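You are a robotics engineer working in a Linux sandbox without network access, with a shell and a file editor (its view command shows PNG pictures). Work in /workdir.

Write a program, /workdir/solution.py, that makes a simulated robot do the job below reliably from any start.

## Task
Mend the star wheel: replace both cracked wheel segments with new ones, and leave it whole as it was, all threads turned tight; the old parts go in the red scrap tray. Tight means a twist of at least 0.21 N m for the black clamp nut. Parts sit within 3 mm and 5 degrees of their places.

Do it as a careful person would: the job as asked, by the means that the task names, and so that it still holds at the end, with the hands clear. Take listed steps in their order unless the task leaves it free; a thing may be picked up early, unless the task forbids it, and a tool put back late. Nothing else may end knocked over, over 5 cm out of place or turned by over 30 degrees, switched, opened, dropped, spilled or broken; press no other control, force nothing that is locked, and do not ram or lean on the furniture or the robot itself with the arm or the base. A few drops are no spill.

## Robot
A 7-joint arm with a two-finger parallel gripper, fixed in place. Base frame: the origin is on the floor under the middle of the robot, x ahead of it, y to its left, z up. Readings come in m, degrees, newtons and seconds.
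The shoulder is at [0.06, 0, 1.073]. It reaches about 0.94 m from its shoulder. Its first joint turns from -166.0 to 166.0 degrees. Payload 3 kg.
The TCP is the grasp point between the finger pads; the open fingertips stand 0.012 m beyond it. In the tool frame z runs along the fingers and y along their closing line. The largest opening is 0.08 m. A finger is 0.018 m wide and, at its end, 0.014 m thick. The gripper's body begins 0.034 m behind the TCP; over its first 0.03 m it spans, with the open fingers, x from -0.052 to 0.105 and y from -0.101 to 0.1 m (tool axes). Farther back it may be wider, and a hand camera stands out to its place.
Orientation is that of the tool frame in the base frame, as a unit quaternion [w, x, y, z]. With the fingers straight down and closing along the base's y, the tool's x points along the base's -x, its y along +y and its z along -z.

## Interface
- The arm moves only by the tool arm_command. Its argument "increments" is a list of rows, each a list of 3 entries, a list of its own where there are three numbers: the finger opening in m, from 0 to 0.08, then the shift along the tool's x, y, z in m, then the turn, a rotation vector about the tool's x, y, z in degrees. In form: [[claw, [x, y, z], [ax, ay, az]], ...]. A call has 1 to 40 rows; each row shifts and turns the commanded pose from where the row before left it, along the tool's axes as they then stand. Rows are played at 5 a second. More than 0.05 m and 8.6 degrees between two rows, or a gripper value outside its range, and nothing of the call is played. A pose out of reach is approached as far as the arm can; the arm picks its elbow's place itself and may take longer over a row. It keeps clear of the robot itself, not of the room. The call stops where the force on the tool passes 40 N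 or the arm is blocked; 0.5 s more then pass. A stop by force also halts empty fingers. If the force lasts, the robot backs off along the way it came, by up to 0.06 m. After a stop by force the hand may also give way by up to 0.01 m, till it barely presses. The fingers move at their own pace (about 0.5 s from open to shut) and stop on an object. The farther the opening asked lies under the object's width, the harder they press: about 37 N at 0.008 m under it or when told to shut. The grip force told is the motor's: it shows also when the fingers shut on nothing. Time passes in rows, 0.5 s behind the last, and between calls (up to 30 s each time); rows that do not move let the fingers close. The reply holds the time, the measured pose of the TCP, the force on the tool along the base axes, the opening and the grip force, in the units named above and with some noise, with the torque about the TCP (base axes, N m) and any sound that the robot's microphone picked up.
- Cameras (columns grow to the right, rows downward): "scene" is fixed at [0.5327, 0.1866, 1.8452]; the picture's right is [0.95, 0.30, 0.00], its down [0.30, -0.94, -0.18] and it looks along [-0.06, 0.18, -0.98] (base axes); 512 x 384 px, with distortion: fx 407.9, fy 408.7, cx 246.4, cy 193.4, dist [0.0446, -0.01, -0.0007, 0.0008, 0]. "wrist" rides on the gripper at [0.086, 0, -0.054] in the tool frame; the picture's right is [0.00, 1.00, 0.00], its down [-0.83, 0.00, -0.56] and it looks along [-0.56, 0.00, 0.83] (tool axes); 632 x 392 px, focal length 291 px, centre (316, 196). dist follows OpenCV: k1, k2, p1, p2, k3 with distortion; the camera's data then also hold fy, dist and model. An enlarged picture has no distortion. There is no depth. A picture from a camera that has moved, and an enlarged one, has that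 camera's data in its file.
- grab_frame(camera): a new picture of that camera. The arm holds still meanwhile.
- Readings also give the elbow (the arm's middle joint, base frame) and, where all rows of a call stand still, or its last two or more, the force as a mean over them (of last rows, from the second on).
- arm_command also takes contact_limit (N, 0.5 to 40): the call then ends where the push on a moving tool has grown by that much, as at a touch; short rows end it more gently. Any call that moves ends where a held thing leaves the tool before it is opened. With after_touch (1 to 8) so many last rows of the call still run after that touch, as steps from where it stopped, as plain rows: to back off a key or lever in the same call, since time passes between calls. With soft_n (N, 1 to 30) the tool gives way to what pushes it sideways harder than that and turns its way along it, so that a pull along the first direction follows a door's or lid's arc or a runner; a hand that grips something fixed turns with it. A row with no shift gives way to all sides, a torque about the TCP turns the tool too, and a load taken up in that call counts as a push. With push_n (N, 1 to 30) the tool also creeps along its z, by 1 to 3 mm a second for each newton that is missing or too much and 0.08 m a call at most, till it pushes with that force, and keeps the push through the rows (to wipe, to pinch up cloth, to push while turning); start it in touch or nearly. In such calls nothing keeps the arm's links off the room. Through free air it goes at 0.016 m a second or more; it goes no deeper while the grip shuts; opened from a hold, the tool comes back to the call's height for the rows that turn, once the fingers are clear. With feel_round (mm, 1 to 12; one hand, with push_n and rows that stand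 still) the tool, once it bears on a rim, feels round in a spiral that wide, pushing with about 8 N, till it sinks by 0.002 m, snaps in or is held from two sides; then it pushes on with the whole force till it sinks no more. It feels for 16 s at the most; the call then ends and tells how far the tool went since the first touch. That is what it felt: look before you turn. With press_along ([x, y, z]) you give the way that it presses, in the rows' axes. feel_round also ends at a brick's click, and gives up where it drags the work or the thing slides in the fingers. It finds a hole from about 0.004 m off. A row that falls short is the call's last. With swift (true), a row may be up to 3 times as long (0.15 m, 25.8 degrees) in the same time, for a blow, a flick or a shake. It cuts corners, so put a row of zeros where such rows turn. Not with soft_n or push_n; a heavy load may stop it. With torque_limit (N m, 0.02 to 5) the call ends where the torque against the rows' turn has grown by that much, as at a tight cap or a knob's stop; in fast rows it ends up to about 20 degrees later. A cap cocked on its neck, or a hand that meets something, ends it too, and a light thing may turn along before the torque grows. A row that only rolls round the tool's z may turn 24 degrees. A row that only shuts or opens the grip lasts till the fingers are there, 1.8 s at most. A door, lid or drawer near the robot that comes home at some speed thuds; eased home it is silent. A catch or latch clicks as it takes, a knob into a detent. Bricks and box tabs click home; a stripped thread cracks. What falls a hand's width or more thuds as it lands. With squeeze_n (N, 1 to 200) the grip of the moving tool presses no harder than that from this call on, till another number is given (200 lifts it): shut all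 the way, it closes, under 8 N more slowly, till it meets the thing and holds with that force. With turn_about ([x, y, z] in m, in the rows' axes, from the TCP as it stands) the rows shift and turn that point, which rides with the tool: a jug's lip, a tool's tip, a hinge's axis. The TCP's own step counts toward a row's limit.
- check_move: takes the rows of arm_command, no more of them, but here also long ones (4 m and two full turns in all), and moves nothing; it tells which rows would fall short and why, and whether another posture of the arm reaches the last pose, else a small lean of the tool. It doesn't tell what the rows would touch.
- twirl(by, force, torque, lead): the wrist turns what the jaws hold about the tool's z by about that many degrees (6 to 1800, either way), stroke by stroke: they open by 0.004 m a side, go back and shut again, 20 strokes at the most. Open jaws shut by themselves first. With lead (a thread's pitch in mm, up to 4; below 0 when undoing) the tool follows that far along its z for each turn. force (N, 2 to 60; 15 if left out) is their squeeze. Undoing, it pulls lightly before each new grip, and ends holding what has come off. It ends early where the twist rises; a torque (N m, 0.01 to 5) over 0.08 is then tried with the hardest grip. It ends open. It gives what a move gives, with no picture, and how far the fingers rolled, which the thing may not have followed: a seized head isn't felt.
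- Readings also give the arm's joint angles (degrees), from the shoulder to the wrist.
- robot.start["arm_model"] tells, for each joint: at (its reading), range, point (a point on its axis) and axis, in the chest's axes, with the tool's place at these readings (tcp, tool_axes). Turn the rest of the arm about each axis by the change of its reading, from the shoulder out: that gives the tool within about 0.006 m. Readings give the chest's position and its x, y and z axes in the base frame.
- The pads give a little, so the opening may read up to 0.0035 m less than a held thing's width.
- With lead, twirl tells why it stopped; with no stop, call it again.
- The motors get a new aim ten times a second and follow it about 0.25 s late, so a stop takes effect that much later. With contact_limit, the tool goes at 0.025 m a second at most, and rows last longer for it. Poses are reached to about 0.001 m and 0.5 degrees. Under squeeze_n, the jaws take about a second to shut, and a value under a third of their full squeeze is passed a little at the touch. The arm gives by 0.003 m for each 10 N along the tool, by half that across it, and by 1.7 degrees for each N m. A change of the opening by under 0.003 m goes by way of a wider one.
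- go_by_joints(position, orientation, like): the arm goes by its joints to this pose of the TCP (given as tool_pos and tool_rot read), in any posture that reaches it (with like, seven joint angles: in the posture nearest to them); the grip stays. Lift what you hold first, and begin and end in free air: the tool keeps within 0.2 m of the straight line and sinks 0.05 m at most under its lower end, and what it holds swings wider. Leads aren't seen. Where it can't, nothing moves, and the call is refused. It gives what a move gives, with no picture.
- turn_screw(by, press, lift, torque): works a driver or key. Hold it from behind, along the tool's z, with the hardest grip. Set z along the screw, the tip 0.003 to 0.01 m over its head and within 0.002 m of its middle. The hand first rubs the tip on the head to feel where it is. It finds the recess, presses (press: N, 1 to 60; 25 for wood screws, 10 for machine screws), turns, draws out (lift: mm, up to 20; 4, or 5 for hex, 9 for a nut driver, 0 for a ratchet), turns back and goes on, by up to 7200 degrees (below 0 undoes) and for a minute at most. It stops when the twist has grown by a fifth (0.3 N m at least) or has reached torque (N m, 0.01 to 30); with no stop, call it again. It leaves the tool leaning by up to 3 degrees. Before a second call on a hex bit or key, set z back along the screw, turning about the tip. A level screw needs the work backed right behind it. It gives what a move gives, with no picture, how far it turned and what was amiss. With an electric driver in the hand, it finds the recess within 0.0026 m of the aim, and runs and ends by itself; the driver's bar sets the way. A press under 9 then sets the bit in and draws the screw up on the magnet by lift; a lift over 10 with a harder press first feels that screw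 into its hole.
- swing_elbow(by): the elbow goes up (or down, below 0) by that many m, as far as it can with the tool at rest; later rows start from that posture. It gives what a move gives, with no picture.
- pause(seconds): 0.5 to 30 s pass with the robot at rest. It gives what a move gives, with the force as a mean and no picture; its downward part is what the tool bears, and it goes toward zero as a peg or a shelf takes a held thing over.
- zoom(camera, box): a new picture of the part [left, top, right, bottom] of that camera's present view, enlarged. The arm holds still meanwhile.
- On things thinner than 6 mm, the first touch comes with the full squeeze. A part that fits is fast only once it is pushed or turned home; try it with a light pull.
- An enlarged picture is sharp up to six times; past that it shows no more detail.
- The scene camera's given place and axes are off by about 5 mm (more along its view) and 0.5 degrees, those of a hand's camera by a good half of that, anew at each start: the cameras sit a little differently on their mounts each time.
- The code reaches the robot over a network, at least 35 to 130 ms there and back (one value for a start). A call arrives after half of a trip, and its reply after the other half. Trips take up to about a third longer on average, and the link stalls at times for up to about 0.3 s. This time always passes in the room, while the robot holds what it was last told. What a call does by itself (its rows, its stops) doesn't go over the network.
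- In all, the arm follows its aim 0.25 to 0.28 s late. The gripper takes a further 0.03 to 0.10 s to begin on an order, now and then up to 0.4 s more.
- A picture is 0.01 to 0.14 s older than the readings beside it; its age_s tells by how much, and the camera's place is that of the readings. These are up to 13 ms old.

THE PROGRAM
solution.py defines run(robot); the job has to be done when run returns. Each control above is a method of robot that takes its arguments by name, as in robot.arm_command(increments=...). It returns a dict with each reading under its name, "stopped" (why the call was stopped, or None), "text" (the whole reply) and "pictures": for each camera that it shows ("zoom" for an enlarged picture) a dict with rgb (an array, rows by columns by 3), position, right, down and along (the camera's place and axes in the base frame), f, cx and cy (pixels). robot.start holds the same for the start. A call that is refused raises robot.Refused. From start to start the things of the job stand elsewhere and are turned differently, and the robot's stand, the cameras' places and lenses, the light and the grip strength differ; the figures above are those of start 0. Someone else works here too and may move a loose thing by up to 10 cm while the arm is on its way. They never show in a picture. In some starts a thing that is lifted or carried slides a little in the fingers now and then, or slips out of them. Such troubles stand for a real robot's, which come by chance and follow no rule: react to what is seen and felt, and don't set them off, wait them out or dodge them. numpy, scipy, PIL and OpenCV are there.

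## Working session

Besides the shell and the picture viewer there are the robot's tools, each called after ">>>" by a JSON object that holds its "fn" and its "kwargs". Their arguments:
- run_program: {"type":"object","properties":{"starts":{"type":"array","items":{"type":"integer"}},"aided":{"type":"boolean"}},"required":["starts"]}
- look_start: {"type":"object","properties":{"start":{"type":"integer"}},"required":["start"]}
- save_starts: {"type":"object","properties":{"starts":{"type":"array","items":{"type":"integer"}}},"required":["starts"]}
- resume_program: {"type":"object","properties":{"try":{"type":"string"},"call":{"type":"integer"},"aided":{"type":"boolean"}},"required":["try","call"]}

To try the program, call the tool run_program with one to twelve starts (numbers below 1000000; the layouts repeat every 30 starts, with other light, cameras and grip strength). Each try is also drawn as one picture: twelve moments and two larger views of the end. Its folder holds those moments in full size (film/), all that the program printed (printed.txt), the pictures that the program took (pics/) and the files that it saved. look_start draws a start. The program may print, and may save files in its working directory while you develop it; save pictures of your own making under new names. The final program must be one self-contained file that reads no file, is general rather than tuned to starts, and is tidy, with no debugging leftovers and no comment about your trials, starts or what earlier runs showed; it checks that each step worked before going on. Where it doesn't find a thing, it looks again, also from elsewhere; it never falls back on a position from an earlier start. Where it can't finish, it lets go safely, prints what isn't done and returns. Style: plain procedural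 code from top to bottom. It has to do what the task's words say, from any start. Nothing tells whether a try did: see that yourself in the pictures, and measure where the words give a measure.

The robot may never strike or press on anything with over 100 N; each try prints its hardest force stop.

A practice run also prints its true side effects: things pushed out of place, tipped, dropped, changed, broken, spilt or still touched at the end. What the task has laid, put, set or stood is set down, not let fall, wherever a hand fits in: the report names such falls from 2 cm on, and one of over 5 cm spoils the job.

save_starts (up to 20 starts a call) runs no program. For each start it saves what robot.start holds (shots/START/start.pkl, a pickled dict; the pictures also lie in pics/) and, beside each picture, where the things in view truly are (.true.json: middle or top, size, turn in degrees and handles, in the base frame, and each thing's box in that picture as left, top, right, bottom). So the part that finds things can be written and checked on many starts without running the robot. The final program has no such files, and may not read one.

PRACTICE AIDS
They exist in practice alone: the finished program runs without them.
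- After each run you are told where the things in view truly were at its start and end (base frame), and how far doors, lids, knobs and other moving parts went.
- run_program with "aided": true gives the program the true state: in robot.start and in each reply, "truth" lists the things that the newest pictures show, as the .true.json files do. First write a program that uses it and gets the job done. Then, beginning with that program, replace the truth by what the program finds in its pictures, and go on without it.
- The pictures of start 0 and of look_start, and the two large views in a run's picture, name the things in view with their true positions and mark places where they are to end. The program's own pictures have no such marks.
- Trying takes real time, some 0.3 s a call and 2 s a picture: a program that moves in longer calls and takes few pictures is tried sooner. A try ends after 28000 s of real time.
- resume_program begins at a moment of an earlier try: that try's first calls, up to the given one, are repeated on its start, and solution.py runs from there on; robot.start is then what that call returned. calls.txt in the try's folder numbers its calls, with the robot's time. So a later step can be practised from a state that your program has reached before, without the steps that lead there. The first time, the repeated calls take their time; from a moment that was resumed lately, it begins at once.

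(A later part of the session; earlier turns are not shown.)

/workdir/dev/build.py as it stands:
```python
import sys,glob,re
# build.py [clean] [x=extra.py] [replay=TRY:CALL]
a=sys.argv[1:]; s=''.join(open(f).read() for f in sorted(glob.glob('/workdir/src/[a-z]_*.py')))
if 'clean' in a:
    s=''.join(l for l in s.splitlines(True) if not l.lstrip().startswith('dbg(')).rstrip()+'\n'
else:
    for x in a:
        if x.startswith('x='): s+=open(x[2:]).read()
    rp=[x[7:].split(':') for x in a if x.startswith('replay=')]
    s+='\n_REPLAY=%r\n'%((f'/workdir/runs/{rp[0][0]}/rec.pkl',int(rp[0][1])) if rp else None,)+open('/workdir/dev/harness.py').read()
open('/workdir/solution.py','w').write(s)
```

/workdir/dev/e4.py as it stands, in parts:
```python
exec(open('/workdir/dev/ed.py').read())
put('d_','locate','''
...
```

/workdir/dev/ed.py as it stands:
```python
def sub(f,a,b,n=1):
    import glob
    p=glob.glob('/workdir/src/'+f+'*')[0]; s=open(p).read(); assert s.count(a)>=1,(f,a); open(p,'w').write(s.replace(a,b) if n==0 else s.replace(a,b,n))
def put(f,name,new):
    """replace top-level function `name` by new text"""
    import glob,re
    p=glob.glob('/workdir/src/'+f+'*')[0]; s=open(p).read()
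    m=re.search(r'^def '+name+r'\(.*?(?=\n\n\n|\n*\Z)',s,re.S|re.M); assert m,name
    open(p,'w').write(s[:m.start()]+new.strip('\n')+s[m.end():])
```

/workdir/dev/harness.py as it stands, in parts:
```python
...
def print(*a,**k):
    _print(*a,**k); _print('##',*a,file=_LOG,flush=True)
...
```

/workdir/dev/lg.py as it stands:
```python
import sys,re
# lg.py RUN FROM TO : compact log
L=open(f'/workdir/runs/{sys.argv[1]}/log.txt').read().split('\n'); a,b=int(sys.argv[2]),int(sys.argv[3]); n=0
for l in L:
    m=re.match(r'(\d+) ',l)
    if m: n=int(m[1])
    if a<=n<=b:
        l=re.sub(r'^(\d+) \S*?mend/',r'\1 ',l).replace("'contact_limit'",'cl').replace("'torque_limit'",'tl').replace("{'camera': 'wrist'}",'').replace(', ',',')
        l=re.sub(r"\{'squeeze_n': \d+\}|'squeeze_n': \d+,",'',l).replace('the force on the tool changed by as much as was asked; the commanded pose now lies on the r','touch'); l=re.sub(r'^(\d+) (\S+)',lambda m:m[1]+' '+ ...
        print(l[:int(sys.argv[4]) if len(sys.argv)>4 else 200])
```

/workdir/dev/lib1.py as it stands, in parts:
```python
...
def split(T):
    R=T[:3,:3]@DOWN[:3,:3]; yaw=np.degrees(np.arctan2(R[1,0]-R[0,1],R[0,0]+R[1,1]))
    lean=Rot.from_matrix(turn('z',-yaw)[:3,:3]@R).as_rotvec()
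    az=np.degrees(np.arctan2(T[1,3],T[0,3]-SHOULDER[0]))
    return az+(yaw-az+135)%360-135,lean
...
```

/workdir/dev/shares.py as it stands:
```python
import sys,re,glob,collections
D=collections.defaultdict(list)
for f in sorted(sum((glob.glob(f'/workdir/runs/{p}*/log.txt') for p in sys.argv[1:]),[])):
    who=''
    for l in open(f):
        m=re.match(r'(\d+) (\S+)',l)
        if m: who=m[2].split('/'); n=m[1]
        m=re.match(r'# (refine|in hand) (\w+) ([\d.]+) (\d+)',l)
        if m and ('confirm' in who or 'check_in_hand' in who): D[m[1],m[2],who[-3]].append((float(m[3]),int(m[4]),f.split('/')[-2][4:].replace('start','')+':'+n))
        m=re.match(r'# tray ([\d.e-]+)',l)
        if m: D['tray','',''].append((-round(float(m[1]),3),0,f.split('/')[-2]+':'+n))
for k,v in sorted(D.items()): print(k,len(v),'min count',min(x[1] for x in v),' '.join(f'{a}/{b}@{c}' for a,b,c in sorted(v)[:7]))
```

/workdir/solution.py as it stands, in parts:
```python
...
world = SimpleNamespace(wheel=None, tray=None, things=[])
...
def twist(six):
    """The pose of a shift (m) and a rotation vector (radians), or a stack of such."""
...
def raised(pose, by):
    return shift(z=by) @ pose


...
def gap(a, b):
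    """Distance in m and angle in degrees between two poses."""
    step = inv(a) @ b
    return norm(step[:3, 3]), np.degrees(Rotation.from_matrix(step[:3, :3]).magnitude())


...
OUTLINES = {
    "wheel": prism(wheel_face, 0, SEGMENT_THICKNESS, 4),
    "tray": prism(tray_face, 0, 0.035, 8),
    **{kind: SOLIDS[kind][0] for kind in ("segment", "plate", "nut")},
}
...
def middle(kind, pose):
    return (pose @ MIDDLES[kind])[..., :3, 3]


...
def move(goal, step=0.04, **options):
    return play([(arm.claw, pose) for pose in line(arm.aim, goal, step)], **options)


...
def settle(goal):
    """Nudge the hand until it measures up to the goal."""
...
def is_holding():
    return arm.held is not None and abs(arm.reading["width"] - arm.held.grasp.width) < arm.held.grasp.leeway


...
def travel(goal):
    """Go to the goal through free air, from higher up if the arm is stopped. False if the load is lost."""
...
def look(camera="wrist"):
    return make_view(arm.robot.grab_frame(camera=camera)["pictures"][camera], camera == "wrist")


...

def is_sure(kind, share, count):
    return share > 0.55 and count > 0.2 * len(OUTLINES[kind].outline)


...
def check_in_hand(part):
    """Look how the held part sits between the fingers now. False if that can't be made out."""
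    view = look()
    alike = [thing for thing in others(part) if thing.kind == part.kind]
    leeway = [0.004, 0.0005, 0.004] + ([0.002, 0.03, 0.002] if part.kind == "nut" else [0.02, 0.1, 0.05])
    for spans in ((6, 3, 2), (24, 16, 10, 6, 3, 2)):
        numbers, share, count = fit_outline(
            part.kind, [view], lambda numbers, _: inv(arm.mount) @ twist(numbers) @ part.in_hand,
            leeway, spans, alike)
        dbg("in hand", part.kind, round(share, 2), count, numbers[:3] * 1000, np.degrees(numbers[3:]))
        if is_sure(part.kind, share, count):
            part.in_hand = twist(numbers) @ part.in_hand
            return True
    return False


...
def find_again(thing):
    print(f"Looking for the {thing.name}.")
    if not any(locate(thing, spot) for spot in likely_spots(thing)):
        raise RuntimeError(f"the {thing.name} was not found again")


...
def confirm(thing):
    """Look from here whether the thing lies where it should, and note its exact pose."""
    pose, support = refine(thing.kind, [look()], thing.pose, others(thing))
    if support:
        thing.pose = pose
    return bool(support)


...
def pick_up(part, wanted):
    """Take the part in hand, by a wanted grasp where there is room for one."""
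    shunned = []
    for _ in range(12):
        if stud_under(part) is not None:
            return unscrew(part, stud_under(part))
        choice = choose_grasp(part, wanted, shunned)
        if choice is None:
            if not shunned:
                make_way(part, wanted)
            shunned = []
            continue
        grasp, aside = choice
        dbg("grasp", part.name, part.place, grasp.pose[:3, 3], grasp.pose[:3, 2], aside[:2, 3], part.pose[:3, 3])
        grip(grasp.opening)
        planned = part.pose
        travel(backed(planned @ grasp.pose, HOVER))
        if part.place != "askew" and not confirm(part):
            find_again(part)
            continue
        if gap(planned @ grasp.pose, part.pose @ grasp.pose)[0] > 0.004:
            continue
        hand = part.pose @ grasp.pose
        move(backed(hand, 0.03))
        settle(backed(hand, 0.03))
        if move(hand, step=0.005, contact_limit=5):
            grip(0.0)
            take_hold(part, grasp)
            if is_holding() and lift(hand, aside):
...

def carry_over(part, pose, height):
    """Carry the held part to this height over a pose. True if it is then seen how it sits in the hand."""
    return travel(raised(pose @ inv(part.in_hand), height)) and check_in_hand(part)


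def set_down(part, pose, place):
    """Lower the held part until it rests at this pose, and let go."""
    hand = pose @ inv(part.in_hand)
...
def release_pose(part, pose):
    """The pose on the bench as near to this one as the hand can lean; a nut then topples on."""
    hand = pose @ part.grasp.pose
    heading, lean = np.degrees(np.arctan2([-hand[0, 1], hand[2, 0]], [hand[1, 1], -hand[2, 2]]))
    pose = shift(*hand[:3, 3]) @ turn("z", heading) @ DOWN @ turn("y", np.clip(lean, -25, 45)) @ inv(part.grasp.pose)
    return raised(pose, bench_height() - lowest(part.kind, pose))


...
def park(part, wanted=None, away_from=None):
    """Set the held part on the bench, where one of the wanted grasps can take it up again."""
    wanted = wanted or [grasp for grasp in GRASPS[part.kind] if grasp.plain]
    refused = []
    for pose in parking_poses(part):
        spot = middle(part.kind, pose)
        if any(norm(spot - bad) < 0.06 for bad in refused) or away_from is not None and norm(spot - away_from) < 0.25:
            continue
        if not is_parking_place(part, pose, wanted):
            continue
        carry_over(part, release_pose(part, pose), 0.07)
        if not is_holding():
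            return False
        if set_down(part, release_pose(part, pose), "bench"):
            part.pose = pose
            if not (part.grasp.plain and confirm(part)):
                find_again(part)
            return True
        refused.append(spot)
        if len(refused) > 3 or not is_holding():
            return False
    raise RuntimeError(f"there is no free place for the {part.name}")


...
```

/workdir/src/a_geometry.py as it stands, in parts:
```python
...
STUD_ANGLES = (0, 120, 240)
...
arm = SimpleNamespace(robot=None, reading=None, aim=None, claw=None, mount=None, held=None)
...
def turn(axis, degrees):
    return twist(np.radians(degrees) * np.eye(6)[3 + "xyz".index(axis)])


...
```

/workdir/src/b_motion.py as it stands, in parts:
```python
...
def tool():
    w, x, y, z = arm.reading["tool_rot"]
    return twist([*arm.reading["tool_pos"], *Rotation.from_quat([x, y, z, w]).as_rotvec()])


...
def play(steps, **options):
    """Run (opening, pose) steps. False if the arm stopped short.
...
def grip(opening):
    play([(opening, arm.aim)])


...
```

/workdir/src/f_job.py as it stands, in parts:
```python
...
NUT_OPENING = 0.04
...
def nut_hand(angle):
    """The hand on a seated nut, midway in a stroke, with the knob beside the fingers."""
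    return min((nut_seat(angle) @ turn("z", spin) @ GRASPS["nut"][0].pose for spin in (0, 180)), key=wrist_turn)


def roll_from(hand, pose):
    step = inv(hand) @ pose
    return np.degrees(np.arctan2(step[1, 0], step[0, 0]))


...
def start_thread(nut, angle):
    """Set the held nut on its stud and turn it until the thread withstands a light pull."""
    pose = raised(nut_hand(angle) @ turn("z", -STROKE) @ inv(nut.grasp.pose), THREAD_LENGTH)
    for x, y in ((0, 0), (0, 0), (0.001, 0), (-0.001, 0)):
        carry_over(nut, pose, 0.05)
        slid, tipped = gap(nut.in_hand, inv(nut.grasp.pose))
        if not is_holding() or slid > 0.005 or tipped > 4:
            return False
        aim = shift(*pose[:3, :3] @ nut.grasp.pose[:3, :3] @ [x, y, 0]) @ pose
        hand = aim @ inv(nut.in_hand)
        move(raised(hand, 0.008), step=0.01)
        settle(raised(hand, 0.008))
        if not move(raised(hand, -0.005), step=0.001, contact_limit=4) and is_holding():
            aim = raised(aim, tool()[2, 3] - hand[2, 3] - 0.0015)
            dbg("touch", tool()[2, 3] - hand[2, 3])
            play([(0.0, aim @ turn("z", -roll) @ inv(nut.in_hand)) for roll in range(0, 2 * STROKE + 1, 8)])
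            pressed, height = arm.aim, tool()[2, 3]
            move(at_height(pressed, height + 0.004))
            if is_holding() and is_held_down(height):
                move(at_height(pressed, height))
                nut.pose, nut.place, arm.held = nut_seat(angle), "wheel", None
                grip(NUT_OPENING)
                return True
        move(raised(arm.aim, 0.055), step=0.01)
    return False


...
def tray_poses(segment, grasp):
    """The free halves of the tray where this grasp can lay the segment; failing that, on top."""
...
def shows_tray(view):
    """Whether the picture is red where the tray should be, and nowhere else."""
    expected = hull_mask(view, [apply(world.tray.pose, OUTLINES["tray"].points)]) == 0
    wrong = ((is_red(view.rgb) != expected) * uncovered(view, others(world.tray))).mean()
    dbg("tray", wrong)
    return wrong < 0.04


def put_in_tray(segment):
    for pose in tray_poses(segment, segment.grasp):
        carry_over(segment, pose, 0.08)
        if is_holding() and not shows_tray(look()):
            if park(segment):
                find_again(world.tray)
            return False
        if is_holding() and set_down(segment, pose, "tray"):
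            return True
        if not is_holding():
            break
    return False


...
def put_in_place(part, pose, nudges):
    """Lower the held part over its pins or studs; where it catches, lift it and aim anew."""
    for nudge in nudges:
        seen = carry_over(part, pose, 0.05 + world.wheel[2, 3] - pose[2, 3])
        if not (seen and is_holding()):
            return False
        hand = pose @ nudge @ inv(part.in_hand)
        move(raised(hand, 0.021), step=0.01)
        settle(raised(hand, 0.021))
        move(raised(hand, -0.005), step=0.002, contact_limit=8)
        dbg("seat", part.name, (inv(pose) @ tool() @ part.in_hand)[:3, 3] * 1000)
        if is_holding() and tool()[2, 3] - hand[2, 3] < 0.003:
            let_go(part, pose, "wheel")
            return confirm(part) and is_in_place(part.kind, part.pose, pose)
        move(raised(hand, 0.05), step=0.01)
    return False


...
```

```bash
cd /workdir && cat > dev/e5.py <<'E'
exec(open('/workdir/dev/ed.py').read())
sub('c_','''def is_sure(kind, share, count):
    return share > 0.55 and count > 0.2 * len(OUTLINES[kind].outline)''','''def is_sure(kind, share, count, least=0.2):
    """Whether most of the outline in sight, and at least so much of the whole, met an edge."""
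    return share > 0.55 and count > least * len(OUTLINES[kind].outline)''')
sub('c_','''    """Look how the held part sits between the fingers now. False if that can't be made out."""''','''    """Look how the held part sits between the fingers now, and note it where that can be made out."""''')
sub('c_','''        if is_sure(part.kind, share, count):
            part.in_hand = twist(numbers) @ part.in_hand
            return True
    return False
''','''        if is_sure(part.kind, share, count, 0.13 if part.kind == "segment" else 0.2):
            part.in_hand = twist(numbers) @ part.in_hand
            return
''')
put('e_','carry_over','''
def carry_over(part, pose, height):
    """Carry the held part to this height over a pose and look how it sits. False if it is lost."""
    if travel(raised(pose @ inv(part.in_hand), height)):
        check_in_hand(part)
    return is_holding()
''')
sub('e_','''        carry_over(part, release_pose(part, pose), 0.07)
        if not is_holding():
''','''        if not carry_over(part, release_pose(part, pose), 0.07):
''')
sub('e_','''    shunned = []
    for _ in range(12):
        if stud_under''','''    shunned, is_known = [], False
    for _ in range(12):
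        if stud_under''')
sub('e_','''        if part.place != "askew" and not confirm(part):
            find_again(part)
            continue
''','''        if not (part.place == "askew" or confirm(part) or is_known):
            find_again(part)
            is_known = norm(middle(part.kind, part.pose) - middle(part.kind, planned)) < 0.003
            continue
        is_known = False
''')
sub('f_','''        carry_over(nut, pose, 0.05)
        slid, tipped = gap(nut.in_hand, inv(nut.grasp.pose))
        if not is_holding() or slid > 0.005 or tipped > 4:
''','''        if not carry_over(nut, pose, 0.05):
            return False
        slid, tipped = gap(nut.in_hand, inv(nut.grasp.pose))
        if slid > 0.005 or tipped > 4:
''')
put('f_','put_in_tray','''
def put_in_tray(segment):
    for pose in tray_poses(segment, segment.grasp):
        if not (is_holding() and carry_over(segment, pose, 0.08)):
            break
        if not shows_tray(look()):
            if park(segment):
                find_again(world.tray)
            break
        if set_down(segment, pose, "tray"):
            return True
    return False
''')
sub('f_','''        seen = carry_over(part, pose, 0.05 + world.wheel[2, 3] - pose[2, 3])
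        if not (seen and is_holding()):
            return False
        hand = pose @ nudge @ inv(part.in_hand)
        move(raised(hand, 0.021), step=0.01)
        settle(raised(hand, 0.021))
        move(raised(hand, -0.005), step=0.002, contact_limit=8)
''','''        if not (is_holding() and carry_over(part, pose, 0.05 + world.wheel[2, 3] - pose[2, 3])):
            return False
        hand = pose @ nudge @ inv(part.in_hand)
        if move(raised(hand, 0.021), step=0.005, contact_limit=8) and settle(raised(hand, 0.021)):
            move(raised(hand, -0.005), step=0.002, contact_limit=8)
''')
E
python3 dev/e5.py && python3 dev/build.py && python3 -c "import ast;ast.parse(open('solution.py').read())" && sed -n '/^def put_in_place/,/^def fit_segment/p' src/f_job.py
```

```text
def put_in_place(part, pose, nudges):
    """Lower the held part over its pins or studs; where it catches, lift it and aim anew."""
    for nudge in nudges:
        if not (is_holding() and carry_over(part, pose, 0.05 + world.wheel[2, 3] - pose[2, 3])):
            return False
        hand = pose @ nudge @ inv(part.in_hand)
        if move(raised(hand, 0.021), step=0.005, contact_limit=8) and settle(raised(hand, 0.021)):
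            move(raised(hand, -0.005), step=0.002, contact_limit=8)
        dbg("seat", part.name, (inv(pose) @ tool() @ part.in_hand)[:3, 3] * 1000)
        if is_holding() and tool()[2, 3] - hand[2, 3] < 0.003:
            let_go(part, pose, "wheel")
            return confirm(part) and is_in_place(part.kind, part.pose, pose)
        move(raised(hand, 0.05), step=0.01)
    return False


def fit_segment(segment, angle):
```

>>> {"fn": "run_program", "kwargs": {"starts": [30,31,32,33,34,35,36,37,38,40,41,42]}}

```text
start 30: the program ran to its end; ended at 1205 s after 592 calls; force stops 0; side effects: none; picture: runs/027_start30/film.png
truly, at the start (base frame, m): blue wheel segment middle [0.629, 0.488, 0.81], turned -45.0 degrees; blue wheel segment middle [0.494, 0.651, 0.748], turned -105.0 degrees; blue wheel segment middle [0.271, 0.58, 0.748], turned -80.0 degrees; blue wheel segment middle [0.629, 0.368, 0.81], turned -135.0 degrees; round clamp plate middle [0.569, 0.428, 0.846], turned -45.0 degrees; black clamp nut middle [0.6, 0.459, 0.836], turned -45.0 degrees; black clamp nut middle [0.527, 0.439, 0.836], turned -45.0 degrees; black clamp nut middle [0.581, 0.385, 0.836], turned -45.0 degrees; cracked wheel segment middle [0.509, 0.488, 0.81], turned 45.0 degrees; cracked wheel segment middle [0.509, 0.368, 0.81], turned 135.0 degrees; red scrap tray top [0.781, 0.216, 0.744], turned -45.0 degrees
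truly, at the end (base frame, m): blue wheel segment middle [0.629, 0.488, 0.81], turned -45.0 degrees; blue wheel segment middle [0.509, 0.368, 0.81], turned 135.0 degrees; blue wheel segment middle [0.51, 0.488, 0.81], turned 45.0 degrees; blue wheel segment middle [0.629, 0.368, 0.81], turned -135.0 degrees; round clamp plate middle [0.57, 0.428, 0.846], turned -45.0 degrees; black clamp nut middle [0.6, 0.459, 0.836], turned -5.0 degrees; black clamp nut middle [0.527, 0.439, 0.836], turned -34.0 degrees; black clamp nut middle [0.581, 0.385, 0.836], turned -18.0 degrees; cracked wheel segment middle [0.749, 0.248, 0.752], turned 45.0 degrees; cracked wheel segment middle [0.817, 0.179, 0.752], turned -135.0 degrees; red scrap tray top [0.781, 0.216, 0.744], turned -45.0 degrees; red scrap tray middle [0.781, 0.216, 0.757], turned -45.0 degrees
Looking for the plate.
The wheel is mended, its nuts are tight and the cracked segments lie in the tray.

start 31: the program ran to its end; ended at 1189 s after 582 calls; force stops 0; side effects: none; picture: runs/027_start31/film.png
truly, at the start (base frame, m): blue wheel segment middle [0.594, 0.452, 0.81], turned -45.0 degrees; blue wheel segment middle [0.433, 0.641, 0.748], turned -11.0 degrees; blue wheel segment middle [0.203, 0.565, 0.748], turned -54.0 degrees; blue wheel segment middle [0.594, 0.333, 0.81], turned -135.0 degrees; round clamp plate middle [0.534, 0.393, 0.846], turned -45.0 degrees; black clamp nut middle [0.565, 0.424, 0.836], turned -45.0 degrees; black clamp nut middle [0.491, 0.404, 0.836], turned -45.0 degrees; black clamp nut middle [0.545, 0.35, 0.836], turned -45.0 degrees; cracked wheel segment middle [0.474, 0.452, 0.81], turned 45.0 degrees; cracked wheel segment middle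 [0.474, 0.333, 0.81], turned 135.0 degrees; red scrap tray top [0.746, 0.18, 0.744], turned -45.0 degrees
truly, at the end (base frame, m): blue wheel segment middle [0.594, 0.452, 0.81], turned -45.0 degrees; blue wheel segment middle [0.474, 0.333, 0.81], turned 135.0 degrees; blue wheel segment middle [0.474, 0.453, 0.81], turned 45.0 degrees; blue wheel segment middle [0.594, 0.333, 0.81], turned -135.0 degrees; round clamp plate middle [0.535, 0.393, 0.846], turned -45.0 degrees; black clamp nut middle [0.565, 0.424, 0.836], turned -17.0 degrees; black clamp nut middle [0.491, 0.404, 0.836], turned -22.0 degrees; black clamp nut middle [0.545, 0.35, 0.836], turned -26.0 degrees; cracked wheel segment middle [0.714, 0.212, 0.752], turned 45.0 degrees; cracked wheel segment middle [0.783, 0.146, 0.752], turned -135.0 degrees; red scrap tray top [0.746, 0.18, 0.744], turned -45.0 degrees; red scrap tray middle [0.746, 0.18, 0.757], turned -45.0 degrees
The wheel is mended, its nuts are tight and the cracked segments lie in the tray.

start 32: the program ran to its end; ended at 1215 s after 614 calls; force stops 0; side effects: none; picture: runs/027_start32/film.png
truly, at the start (base frame, m): blue wheel segment middle [0.594, 0.452, 0.81], turned -45.0 degrees; blue wheel segment middle [0.45, 0.493, 0.748], turned -153.0 degrees; blue wheel segment middle [0.18, 0.633, 0.748], turned -75.0 degrees; blue wheel segment middle [0.594, 0.333, 0.81], turned -135.0 degrees; round clamp plate middle [0.534, 0.392, 0.846], turned -45.0 degrees; black clamp nut middle [0.565, 0.424, 0.836], turned -45.0 degrees; black clamp nut middle [0.491, 0.404, 0.836], turned -45.0 degrees; black clamp nut middle [0.545, 0.35, 0.836], turned -45.0 degrees; cracked wheel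 segment middle [0.474, 0.452, 0.81], turned 45.0 degrees; cracked wheel segment middle [0.474, 0.333, 0.81], turned 135.0 degrees; red scrap tray top [0.746, 0.18, 0.744], turned -45.0 degrees
truly, at the end (base frame, m): blue wheel segment middle [0.594, 0.452, 0.81], turned -45.0 degrees; blue wheel segment middle [0.475, 0.333, 0.81], turned 135.0 degrees; blue wheel segment middle [0.474, 0.453, 0.81], turned 45.0 degrees; blue wheel segment middle [0.594, 0.333, 0.81], turned -135.0 degrees; round clamp plate middle [0.534, 0.393, 0.846], turned -45.0 degrees; black clamp nut middle [0.565, 0.424, 0.836], turned -11.0 degrees; black clamp nut middle [0.491, 0.404, 0.836], turned -12.0 degrees; black clamp nut middle [0.545, 0.35, 0.836], turned -16.0 degrees; cracked wheel segment middle [0.715, 0.213, 0.752], turned 45.0 degrees; cracked wheel segment middle [0.783, 0.144, 0.752], turned -135.0 degrees; red scrap tray top [0.746, 0.18, 0.744], turned -45.0 degrees; red scrap tray middle [0.746, 0.18, 0.757], turned -45.0 degrees
Looking for the new segment.
The wheel is mended, its nuts are tight and the cracked segments lie in the tray.

start 33: the program ran to its end; ended at 1162 s after 589 calls; force stops 0; side effects: none; picture: runs/027_start33/film.png
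truly, at the start (base frame, m): blue wheel segment middle [0.664, 0.452, 0.81], turned -45.0 degrees; blue wheel segment middle [0.454, 0.601, 0.748], turned 132.0 degrees; blue wheel segment middle [0.289, 0.555, 0.748], turned -67.0 degrees; blue wheel segment middle [0.664, 0.333, 0.81], turned -135.0 degrees; round clamp plate middle [0.604, 0.393, 0.846], turned -45.0 degrees; black clamp nut middle [0.636, 0.424, 0.836], turned -45.0 degrees; black clamp nut middle [0.562, 0.404, 0.836], turned -45.0 degrees; black clamp nut middle [0.616, 0.35, 0.836], turned -45.0 degrees; cracked wheel segment middle [0.545, 0.452, 0.81], turned 45.0 degrees; cracked wheel segment middle [0.545, 0.333, 0.81], turned 135.0 degrees; red scrap tray top [0.817, 0.18, 0.744], turned -45.0 degrees
truly, at the end (base frame, m): blue wheel segment middle [0.664, 0.452, 0.81], turned -45.0 degrees; blue wheel segment middle [0.545, 0.333, 0.81], turned 135.0 degrees; blue wheel segment middle [0.544, 0.452, 0.81], turned 45.0 degrees; blue wheel segment middle [0.664, 0.333, 0.81], turned -135.0 degrees; round clamp plate middle [0.606, 0.393, 0.846], turned -45.0 degrees; black clamp nut middle [0.636, 0.424, 0.836], turned -16.0 degrees; black clamp nut middle [0.562, 0.404, 0.836], turned -22.0 degrees; black clamp nut middle [0.616, 0.35, 0.836], turned -31.0 degrees; cracked wheel segment middle [0.787, 0.215, 0.752], turned 45.0 degrees; cracked wheel segment middle [0.854, 0.144, 0.752], turned -135.0 degrees; red scrap tray top [0.817, 0.18, 0.744], turned -45.0 degrees; red scrap tray middle [0.817, 0.18, 0.757], turned -45.0 degrees
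The wheel is mended, its nuts are tight and the cracked segments lie in the tray.

start 34: the program ran to its end; ended at 1165 s after 581 calls; force stops 0; side effects: none; picture: runs/027_start34/film.png
truly, at the start (base frame, m): blue wheel segment middle [0.558, 0.417, 0.81], turned -45.0 degrees; blue wheel segment middle [0.388, 0.613, 0.748], turned -112.0 degrees; blue wheel segment middle [0.294, 0.436, 0.748], turned -30.0 degrees; blue wheel segment middle [0.558, 0.297, 0.81], turned -135.0 degrees; round clamp plate middle [0.499, 0.357, 0.846], turned -45.0 degrees; black clamp nut middle [0.53, 0.388, 0.836], turned -45.0 degrees; black clamp nut middle [0.456, 0.368, 0.836], turned -45.0 degrees; black clamp nut middle [0.51, 0.315, 0.836], turned -45.0 degrees; cracked wheel segment middle [0.439, 0.417, 0.81], turned 45.0 degrees; cracked wheel segment middle [0.439, 0.297, 0.81], turned 135.0 degrees; red scrap tray top [0.711, 0.145, 0.744], turned -45.0 degrees
truly, at the end (base frame, m): blue wheel segment middle [0.558, 0.417, 0.81], turned -45.0 degrees; blue wheel segment middle [0.439, 0.417, 0.81], turned 45.0 degrees; blue wheel segment middle [0.438, 0.297, 0.81], turned 135.0 degrees; blue wheel segment middle [0.558, 0.297, 0.81], turned -135.0 degrees; round clamp plate middle [0.498, 0.358, 0.846], turned -45.0 degrees; black clamp nut middle [0.53, 0.388, 0.836], turned -13.0 degrees; black clamp nut middle [0.456, 0.368, 0.836], turned -18.0 degrees; black clamp nut middle [0.51, 0.315, 0.836], turned -10.0 degrees; cracked wheel segment middle [0.679, 0.178, 0.752], turned 45.0 degrees; cracked wheel segment middle [0.746, 0.106, 0.752], turned -135.0 degrees; red scrap tray top [0.711, 0.145, 0.744],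 turned -45.0 degrees; red scrap tray middle [0.711, 0.145, 0.757], turned -45.0 degrees
The wheel is mended, its nuts are tight and the cracked segments lie in the tray.

start 35: the program ran to its end; ended at 1267 s after 607 calls; force stops 0; side effects: none; picture: runs/027_start35/film.png
truly, at the start (base frame, m): blue wheel segment middle [0.523, 0.381, 0.81], turned -45.0 degrees; blue wheel segment middle [0.248, 0.607, 0.748], turned -148.0 degrees; blue wheel segment middle [0.293, 0.429, 0.748], turned 49.0 degrees; blue wheel segment middle [0.523, 0.262, 0.81], turned -135.0 degrees; round clamp plate middle [0.463, 0.322, 0.846], turned -45.0 degrees; black clamp nut middle [0.494, 0.353, 0.836], turned -45.0 degrees; black clamp nut middle [0.421, 0.333, 0.836], turned -45.0 degrees; black clamp nut middle [0.475, 0.279, 0.836], turned -45.0 degrees; cracked wheel segment middle [0.403, 0.381, 0.81], turned 45.0 degrees; cracked wheel segment middle [0.403, 0.262, 0.81], turned 135.0 degrees; red scrap tray top [0.675, 0.11, 0.744], turned -45.0 degrees; red scrap tray middle [0.675, 0.11, 0.757], turned -45.0 degrees
truly, at the end (base frame, m): blue wheel segment middle [0.523, 0.381, 0.81], turned -45.0 degrees; blue wheel segment middle [0.403, 0.381, 0.81], turned 45.0 degrees; blue wheel segment middle [0.404, 0.262, 0.81], turned 135.0 degrees; blue wheel segment middle [0.523, 0.262, 0.81], turned -135.0 degrees; round clamp plate middle [0.464, 0.322, 0.846], turned -45.0 degrees; black clamp nut middle [0.494, 0.353, 0.836], turned -12.0 degrees; black clamp nut middle [0.421, 0.333, 0.836], turned -12.0 degrees; black clamp nut middle [0.475, 0.279, 0.836], turned -6.0 degrees; cracked wheel segment middle [0.643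, 0.143, 0.752], turned 45.0 degrees; cracked wheel segment middle [0.712, 0.071, 0.752], turned -135.0 degrees; red scrap tray top [0.675, 0.11, 0.744], turned -45.0 degrees; red scrap tray middle [0.675, 0.11, 0.757], turned -45.0 degrees
Looking for the new segment.
The wheel is mended, its nuts are tight and the cracked segments lie in the tray.

start 36: the program ran to its end; ended at 1155 s after 580 calls; force stops 0; side effects: none; picture: runs/027_start36/film.png
truly, at the start (base frame, m): blue wheel segment middle [0.64, -0.05, 0.81], turned -90.0 degrees; blue wheel segment middle [0.581, 0.167, 0.748], turned -92.0 degrees; blue wheel segment middle [0.433, 0.242, 0.748], turned 122.0 degrees; blue wheel segment middle [0.555, -0.135, 0.81], turned 180.0 degrees; round clamp plate middle [0.555, -0.05, 0.846], turned -90.0 degrees; black clamp nut middle [0.599, -0.05, 0.836], turned -90.0 degrees; black clamp nut middle [0.533, -0.012, 0.836], turned -90.0 degrees; black clamp nut middle [0.533, -0.088, 0.836], turned -90.0 degrees; cracked wheel segment middle [0.555, 0.035, 0.81], turned 0.0 degrees; cracked wheel segment middle [0.47, -0.05, 0.81], turned 90.0 degrees; red scrap tray top [0.555, -0.35, 0.744], turned -90.0 degrees; red scrap tray middle [0.555, -0.35, 0.757], turned -90.0 degrees
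truly, at the end (base frame, m): blue wheel segment middle [0.64, -0.05, 0.81], turned -90.0 degrees; blue wheel segment middle [0.47, -0.05, 0.81], turned 90.0 degrees; blue wheel segment middle [0.555, 0.035, 0.81], turned 0.0 degrees; blue wheel segment middle [0.555, -0.135, 0.81], turned -180.0 degrees; round clamp plate middle [0.556, -0.049, 0.846], turned -90.0 degrees; black clamp nut middle [0.599, -0.05, 0.836], turned -53.0 degrees; black clamp nut middle [0.533, -0.012, 0.836], turned -48.0 degrees; black clamp nut middle [0.533, -0.088, 0.836], turned -71.0 degrees; cracked wheel segment middle [0.556, -0.304, 0.752], turned 0.0 degrees; cracked wheel segment middle [0.555, -0.402, 0.752], turned 180.0 degrees; red scrap tray top [0.555, -0.35, 0.744], turned -90.0 degrees; red scrap tray middle [0.555, -0.35, 0.757], turned -90.0 degrees
The wheel is mended, its nuts are tight and the cracked segments lie in the tray.

start 37: the program ran to its end; ended at 1193 s after 596 calls; force stops 0; side effects: none; picture: runs/027_start37/film.png
truly, at the start (base frame, m): blue wheel segment middle [0.629, 0.417, 0.81], turned -45.0 degrees; blue wheel segment middle [0.435, 0.703, 0.748], turned -63.0 degrees; blue wheel segment middle [0.31, 0.507, 0.748], turned -85.0 degrees; blue wheel segment middle [0.629, 0.297, 0.81], turned -135.0 degrees; round clamp plate middle [0.569, 0.357, 0.846], turned -45.0 degrees; black clamp nut middle [0.6, 0.388, 0.836], turned -45.0 degrees; black clamp nut middle [0.527, 0.369, 0.836], turned -45.0 degrees; black clamp nut middle [0.581, 0.315, 0.836], turned -45.0 degrees; cracked wheel segment middle [0.509, 0.417, 0.81], turned 45.0 degrees; cracked wheel segment middle [0.509, 0.297, 0.81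], turned 135.0 degrees; red scrap tray top [0.781, 0.145, 0.744], turned -45.0 degrees
truly, at the end (base frame, m): blue wheel segment middle [0.629, 0.417, 0.81], turned -45.0 degrees; blue wheel segment middle [0.509, 0.417, 0.81], turned 45.0 degrees; blue wheel segment middle [0.509, 0.297, 0.81], turned 135.0 degrees; blue wheel segment middle [0.629, 0.297, 0.81], turned -135.0 degrees; round clamp plate middle [0.57, 0.357, 0.846], turned -45.0 degrees; black clamp nut middle [0.6, 0.388, 0.836], turned -9.0 degrees; black clamp nut middle [0.527, 0.369, 0.836], turned 0.0 degrees; black clamp nut middle [0.581, 0.315, 0.836], turned -4.0 degrees; cracked wheel segment middle [0.749, 0.179, 0.752], turned 45.0 degrees; cracked wheel segment middle [0.82, 0.109, 0.752], turned -135.0 degrees; red scrap tray top [0.781, 0.145, 0.744], turned -45.0 degrees; red scrap tray middle [0.781, 0.145, 0.757], turned -45.0 degrees
The wheel is mended, its nuts are tight and the cracked segments lie in the tray.

start 38: the program ran to its end; ended at 1133 s after 566 calls; force stops 0; side effects: none; picture: runs/027_start38/film.png
truly, at the start (base frame, m): blue wheel segment middle [0.487, 0.346, 0.81], turned -45.0 degrees; blue wheel segment middle [0.337, 0.531, 0.748], turned 158.0 degrees; blue wheel segment middle [0.19, 0.424, 0.748], turned -31.0 degrees; blue wheel segment middle [0.488, 0.227, 0.81], turned -135.0 degrees; round clamp plate middle [0.428, 0.286, 0.846], turned -45.0 degrees; black clamp nut middle [0.459, 0.318, 0.836], turned -45.0 degrees; black clamp nut middle [0.385, 0.298, 0.836], turned -45.0 degrees; black clamp nut middle [0.439, 0.244, 0.836], turned -45.0 degrees; cracked wheel segment middle [0.368,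 0.346, 0.81], turned 45.0 degrees; cracked wheel segment middle [0.368, 0.227, 0.81], turned 135.0 degrees; red scrap tray top [0.64, 0.074, 0.744], turned -45.0 degrees
truly, at the end (base frame, m): blue wheel segment middle [0.487, 0.346, 0.81], turned -45.0 degrees; blue wheel segment middle [0.368, 0.227, 0.81], turned 135.0 degrees; blue wheel segment middle [0.368, 0.347, 0.81], turned 45.0 degrees; blue wheel segment middle [0.488, 0.227, 0.81], turned -135.0 degrees; round clamp plate middle [0.428, 0.286, 0.846], turned -45.0 degrees; black clamp nut middle [0.459, 0.318, 0.836], turned -7.0 degrees; black clamp nut middle [0.385, 0.298, 0.836], turned -13.0 degrees; black clamp nut middle [0.439, 0.244, 0.836], turned -22.0 degrees; cracked wheel segment middle [0.605, 0.109, 0.752], turned 45.0 degrees; cracked wheel segment middle [0.676, 0.039, 0.752], turned -135.0 degrees; red scrap tray top [0.64, 0.074, 0.744], turned -45.0 degrees; red scrap tray middle [0.64, 0.074, 0.757], turned -45.0 degrees
The wheel is mended, its nuts are tight and the cracked segments lie in the tray.

start 40: the program ran to its end; ended at 1183 s after 584 calls; force stops 0; side effects: none; picture: runs/027_start40/film.png
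truly, at the start (base frame, m): blue wheel segment middle [0.487, 0.488, 0.81], turned -45.0 degrees; blue wheel segment middle [0.205, 0.684, 0.748], turned -73.0 degrees; blue wheel segment middle [0.075, 0.569, 0.748], turned 115.0 degrees; blue wheel segment middle [0.487, 0.368, 0.81], turned -135.0 degrees; round clamp plate middle [0.428, 0.428, 0.846], turned -45.0 degrees; black clamp nut middle [0.459, 0.459, 0.836], turned -45.0 degrees; black clamp nut middle [0.385, 0.439, 0.836], turned -45.0 degrees; black clamp nut middle [0.439, 0.385, 0.836], turned -45.0 degrees; cracked wheel segment middle [0.368, 0.488, 0.81], turned 45.0 degrees; cracked wheel segment middle [0.368, 0.368, 0.81], turned 135.0 degrees; red scrap tray top [0.64, 0.216, 0.744], turned -45.0 degrees
truly, at the end (base frame, m): blue wheel segment middle [0.487, 0.488, 0.81], turned -45.0 degrees; blue wheel segment middle [0.368, 0.369, 0.81], turned 135.0 degrees; blue wheel segment middle [0.368, 0.488, 0.81], turned 45.0 degrees; blue wheel segment middle [0.487, 0.368, 0.81], turned -135.0 degrees; round clamp plate middle [0.427, 0.428, 0.846], turned -45.0 degrees; black clamp nut middle [0.459, 0.459, 0.836], turned -5.0 degrees; black clamp nut middle [0.385, 0.439, 0.836], turned -11.0 degrees; black clamp nut middle [0.439, 0.385, 0.836], turned -26.0 degrees; cracked wheel segment middle [0.608, 0.248, 0.752], turned 45.0 degrees; cracked wheel segment middle [0.674, 0.179, 0.752], turned -135.0 degrees; red scrap tray top [0.64, 0.216, 0.744], turned -45.0 degrees; red scrap tray middle [0.64, 0.216, 0.757], turned -45.0 degrees
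The wheel is mended, its nuts are tight and the cracked segments lie in the tray.

start 41: the program ran to its end; ended at 1183 s after 594 calls; force stops 0; side effects: none; picture: runs/027_start41/film.png
truly, at the start (base frame, m): blue wheel segment middle [0.59, 0.0, 0.81], turned -90.0 degrees; blue wheel segment middle [0.773, 0.267, 0.748], turned 160.0 degrees; blue wheel segment middle [0.486, 0.385, 0.748], turned 12.0 degrees; blue wheel segment middle [0.505, -0.085, 0.81], turned 180.0 degrees; round clamp plate middle [0.505, 0.0, 0.846], turned -90.0 degrees; black clamp nut middle [0.549, 0.0, 0.836], turned -90.0 degrees; black clamp nut middle [0.483, 0.038, 0.836], turned -90.0 degrees; black clamp nut middle [0.483, -0.038, 0.836], turned -90.0 degrees; cracked wheel segment middle [0.505, 0.085, 0.81], turned 0.0 degrees; cracked wheel segment middle [0.42, 0.0, 0.81], turned 90.0 degrees; red scrap tray top [0.505, -0.3, 0.744], turned -90.0 degrees
truly, at the end (base frame, m): blue wheel segment middle [0.589, 0.0, 0.81], turned -90.0 degrees; blue wheel segment middle [0.42, 0.0, 0.81], turned 90.0 degrees; blue wheel segment middle [0.505, 0.085, 0.81], turned 0.0 degrees; blue wheel segment middle [0.505, -0.085, 0.81], turned 180.0 degrees; round clamp plate middle [0.505, 0.0, 0.846], turned -90.0 degrees; black clamp nut middle [0.549, 0.0, 0.836], turned -64.0 degrees; black clamp nut middle [0.483, 0.038, 0.836], turned -56.0 degrees; black clamp nut middle [0.483, -0.038, 0.836], turned -67.0 degrees; cracked wheel segment middle [0.507, -0.252, 0.752], turned 1.0 degrees; cracked wheel segment middle [0.507, -0.349, 0.752], turned -180.0 degrees; red scrap tray top [0.505, -0.3, 0.744], turned -90.0 degrees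; red scrap tray middle [0.505, -0.3, 0.757], turned -90.0 degrees
The wheel is mended, its nuts are tight and the cracked segments lie in the tray.

start 42: the program ran to its end; ended at 1293 s after 613 calls; force stops 0; side effects: none; picture: runs/027_start42/film.png
truly, at the start (base frame, m): blue wheel segment middle [0.452, 0.452, 0.81], turned -45.0 degrees; blue wheel segment middle [0.201, 0.794, 0.748], turned -77.0 degrees; blue wheel segment middle [0.26, 0.501, 0.748], turned 59.0 degrees; blue wheel segment middle [0.452, 0.333, 0.81], turned -135.0 degrees; round clamp plate middle [0.392, 0.392, 0.846], turned -45.0 degrees; black clamp nut middle [0.424, 0.424, 0.836], turned -45.0 degrees; black clamp nut middle [0.35, 0.404, 0.836], turned -45.0 degrees; black clamp nut middle [0.404, 0.35, 0.836], turned -45.0 degrees; cracked wheel segment middle [0.333, 0.452, 0.81], turned 45.0 degrees; cracked wheel segment middle [0.333, 0.333, 0.81], turned 135.0 degrees; red scrap tray top [0.605, 0.18, 0.744], turned -45.0 degrees; red scrap tray middle [0.605, 0.18, 0.757], turned -45.0 degrees
truly, at the end (base frame, m): blue wheel segment middle [0.452, 0.452, 0.81], turned -45.0 degrees; blue wheel segment middle [0.333, 0.453, 0.81], turned 45.0 degrees; blue wheel segment middle [0.333, 0.333, 0.81], turned 135.0 degrees; blue wheel segment middle [0.452, 0.333, 0.81], turned -135.0 degrees; round clamp plate middle [0.393, 0.392, 0.846], turned -45.0 degrees; black clamp nut middle [0.424, 0.424, 0.836], turned -23.0 degrees; black clamp nut middle [0.35, 0.404, 0.836], turned -15.0 degrees; black clamp nut middle [0.404, 0.35, 0.836], turned -14.0 degrees; cracked wheel segment middle [0.574, 0.215, 0.752], turned 45.0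 degrees; cracked wheel segment middle [0.642, 0.144, 0.752], turned -135.0 degrees; red scrap tray top [0.605, 0.18, 0.744], turned -45.0 degrees; red scrap tray middle [0.605, 0.18, 0.757], turned -45.0 degrees
Looking for the new segment.
The wheel is mended, its nuts are tight and the cracked segments lie in the tray.
```

```bash
cd /workdir; cat > dev/tq.py <<'E'
import sys,glob,pickle,re
for d in sorted(sum((glob.glob(f'/workdir/runs/{p}*') for p in sys.argv[1:]),[])):
    rec=pickle.load(open(d+'/rec.pkl','rb')); out=[]; cur=[]
    for n,(name,kw,r) in enumerate(rec):
        if kw.get('torque_limit',0)>0.2: cur.append(abs(r['ft_torque'][2]))
        elif cur and kw.get('increments') and len(kw['increments'])==1: out.append(cur); cur=[]
    print(d.split('/')[-1],out)
E
python3 dev/tq.py 026 027; python3 dev/shares.py 027 | cut -c1-200; python3 dev/lg.py 027_start42 594 602 330
```

```text
026_start39 [[0.14, 0.26], [0.24, 0.27], [0.14, 0.26]]
026_start48 [[0.14, 0.18], [0.0, 0.22], [0.01, 0.19]]
026_start49 [[0.11, 0.1], [0.02, 0.07], [0.18, 0.17]]
026_start55 [[0.1, 0.3], [0.03, 0.09], [0.06, 0.21]]
026_start56 [[0.08, 0.1], [0.05, 0.1], [0.2, 0.16]]
026_start59 [[0.05, 0.22], [0.25, 0.19], [0.04, 0.16]]
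027_start30 [[0.08, 0.12], [0.05, 0.13], [0.0, 0.17]]
027_start31 [[0.02, 0.29], [0.24, 0.4], [0.06, 0.04]]
027_start32 [[0.03, 0.29], [0.01, 0.26], [0.19, 0.15]]
027_start33 [[0.12, 0.01], [0.06, 0.27], [0.25, 0.23]]
027_start34 [[0.06, 0.29], [0.15, 0.01], [0.06, 0.14]]
027_start35 [[0.04, 0.16], [0.17, 0.25], [0.19, 0.09]]
027_start36 [[0.02, 0.19], [0.2, 0.16], [0.12, 0.15]]
027_start37 [[0.17, 0.1], [0.21, 0.3], [0.22, 0.1]]
027_start38 [[0.11, 0.13], [0.03, 0.1], [0.08, 0.16]]
027_start40 [[0.1, 0.25], [0.03, 0.28], [0.2, 0.09]]
027_start41 [[0.05, 0.05], [0.03, 0.26], [0.33, 0.08]]
027_start42 [[0.28, 0.1], [0.08, 0.34], [0.15, 0.27]]
('in hand', 'nut', 'carry_over') 75 min count 6 0.17/6@38:82 0.24/9@38:202 0.45/21@40:362 0.66/25@36:437 0.72/28@37:454 0.75/30@33:440 0.76/29@32:462
('in hand', 'plate', 'carry_over') 25 min count 108 0.51/108@36:225 0.51/108@36:225 0.64/134@34:224 0.67/141@32:217 0.68/142@38:218 0.68/144@37:220 0.68/145@40:227
('in hand', 'segment', 'carry_over') 55 min count 1 0.01/1@32:274 0.34/26@40:248 0.82/40@42:272 0.85/28@37:303 0.86/51@37:324 0.9/53@37:260 0.91/42@40:269
('refine', 'nut', 'park') 36 min count 46 0.92/46@32:82 0.92/46@42:145 0.94/47@30:141 0.94/47@31:87 0.94/47@36:84 0.94/47@40:147 0.96/48@30:82
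('refine', 'nut', 'pick_up') 36 min count 46 0.92/46@40:427 0.94/47@30:431 0.94/47@31:351 0.94/47@42:466 0.94/47@42:535 0.96/48@30:362 0.96/48@32:376
('refine', 'plate', 'park') 12 min count 209 0.82/209@38:223 0.82/210@42:222 0.83/215@31:231 0.83/215@33:233 0.83/215@35:233 0.85/216@40:232 0.88/228@32:222
('refine', 'plate', 'pick_up') 26 min count 16 0.06/16@30:330 0.81/207@42:364 0.81/211@35:354 0.82/213@38:317 0.84/217@40:333 0.84/218@31:328 0.85/219@33:328
('refine', 'plate', 'put_in_place') 12 min count 174 1.0/174@36:354 1.0/211@38:339 1.0/226@30:359 1.0/226@31:348 1.0/226@32:373 1.0/226@33:354 1.0/226@34:346
('refine', 'segment', 'park') 2 min count 99 0.76/99@37:308 0.94/123@42:330
('refine', 'segment', 'pick_up') 53 min count 61 0.58/61@32:225 0.71/98@42:289 0.74/105@33:273 0.81/87@42:225 0.81/112@32:291 0.82/111@38:288 0.82/113@36:301
('refine', 'segment', 'put_in_place') 24 min count 89 0.89/111@32:307 0.9/97@40:320 0.91/97@41:330 0.91/98@31:315 0.91/98@32:335 0.91/100@37:334 0.91/115@33:296
('tray', '', '') 24 min count 0 -0.01/0@027_start30:231 -0.01/0@027_start33:247 -0.01/0@027_start35:249 -0.01/0@027_start36:247 -0.01/0@027_start42:238 -0.009/0@027_start31:243 -0.009/0@027_start34:24
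594 tighten/turn_on 8  t 1256.9 [0.4051,0.3493,0.8449] F [-0.1,0.0,0.4] T 0.01 w 0.0293 21 
595 tighten/turn_on 8 {tl: 0.12} t 1258.7 [0.404,0.3488,0.8448] F [-1.4,2.1,-0.3] T 0.12 w 0.0289 34 ['stopped in row 6: the torque grew by the amount asked; the commanded pose is now the measured one']
596 tighten/turn_on 6  t 1262.0 [0.4041,0.3496,0.8441] F [-0.6,-0.9,-0.1] T -0.06 w 0.0288 21 
597 tighten/turn_on 24 {tl: 0.34} t 1265.3 [0.404,0.3495,0.8441] F [2.8,1.2,0.2] T -0.15 w 0.0287 34 ['stopped in row 6: the torque grew by the amount asked; the commanded pose is now the measured one']
598 tighten/turn_on 5  t 1268.3 [0.4038,0.3499,0.8439] F [-1.7,-0.8,2.3] T -0.02 w 0.0295 21 
599 tighten/turn_on 24 {tl: 0.34} t 1269.4 [0.4037,0.35,0.8439] F [-3.0,-0.1,1.1] T -0.27 w 0.029 34 ['stopped in row 3: the torque grew by the amount asked; the commanded pose is now the measured one']
600 tighten/grip 1  t 1270.7 [0.4037,0.35,0.8439] F [0.3,0.4,-0.1] T 0.04 w 0.0402 0 
601 tighten/move 3  t 1271.9 [0.4047,0.3505,0.9038] F [-0.2,-0.1,0.1] T 0.02 w 0.0402 0 
# turned 2181.0674573663387
602 look_round/look_from/travel 15  t 1275.6 [0.4131,0.4142,0.9601] F [0.3,-0.4,0.8] T 0.0 w 0.0402 0 
```

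View /workdir/runs/027_start33/film.png

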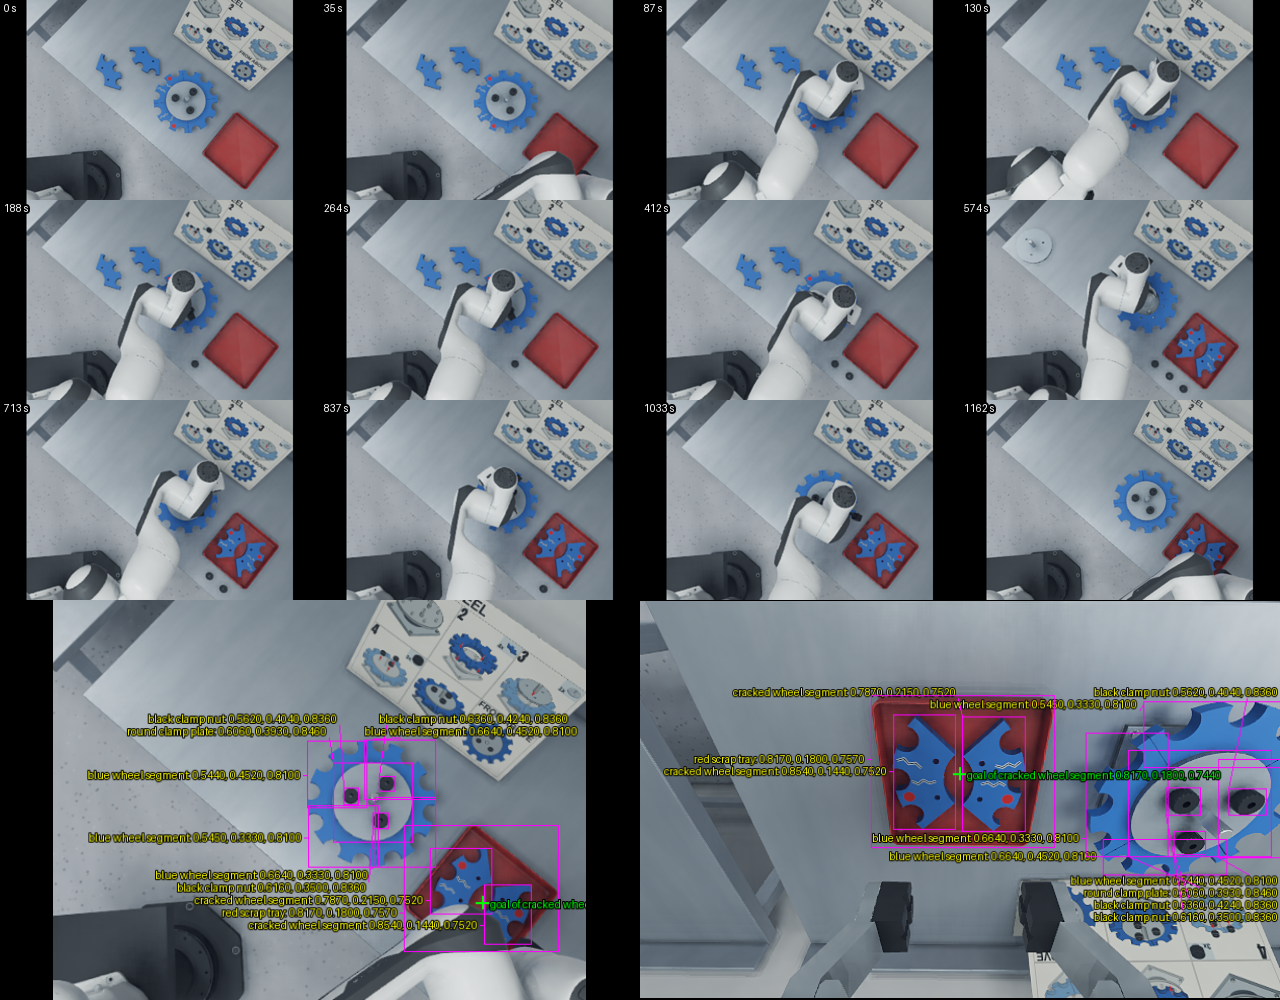

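```bash
cd /workdir && grep -B1 "^# turned" runs/027_start31/log.txt | cut -c1-60 | tail -2; cat > dev/twist.py <<'E'


def inspect(old):
    for angle, way in zip(STUD_ANGLES[::-1], (1, 1, -1)):
        hand = nut_hand(angle)
        grip(NUT_OPENING); travel(raised(hand, 0.06)); move(raised(hand, 0.025)); settle(raised(hand, 0.025)); move(hand, step=0.005, contact_limit=6)
        arm.robot.grab_frame(camera='wrist')
        grip(0.0); play([(0.0, hand)] * 3)
        out = []
        for k in range(0, 25):
            play([(0.0, hand @ turn('z', way * 0.75 * k))] * 4)
            out.append((round(float(roll_from(hand, tool())), 1), arm.reading['ft_torque'][2]))
            if abs(out[-1][1]) > 0.6: break
        print(angle, 'tighten' if way > 0 else 'undo', out)
        grip(NUT_OPENING); move(raised(arm.aim, 0.06), step=0.02)
    look()
E
N=$(grep -B1 "^# turned" runs/027_start31/log.txt | tail -2 | head -1 | cut -d' ' -f1); echo $N; python3 dev/build.py x=dev/twist.py replay=027_start31:$N
```

```text
570 mend/tighten/move 3 {'squeeze_n': 25} t 1167.7 [0.5445, 
# turned 2203.5284092341262
570
```

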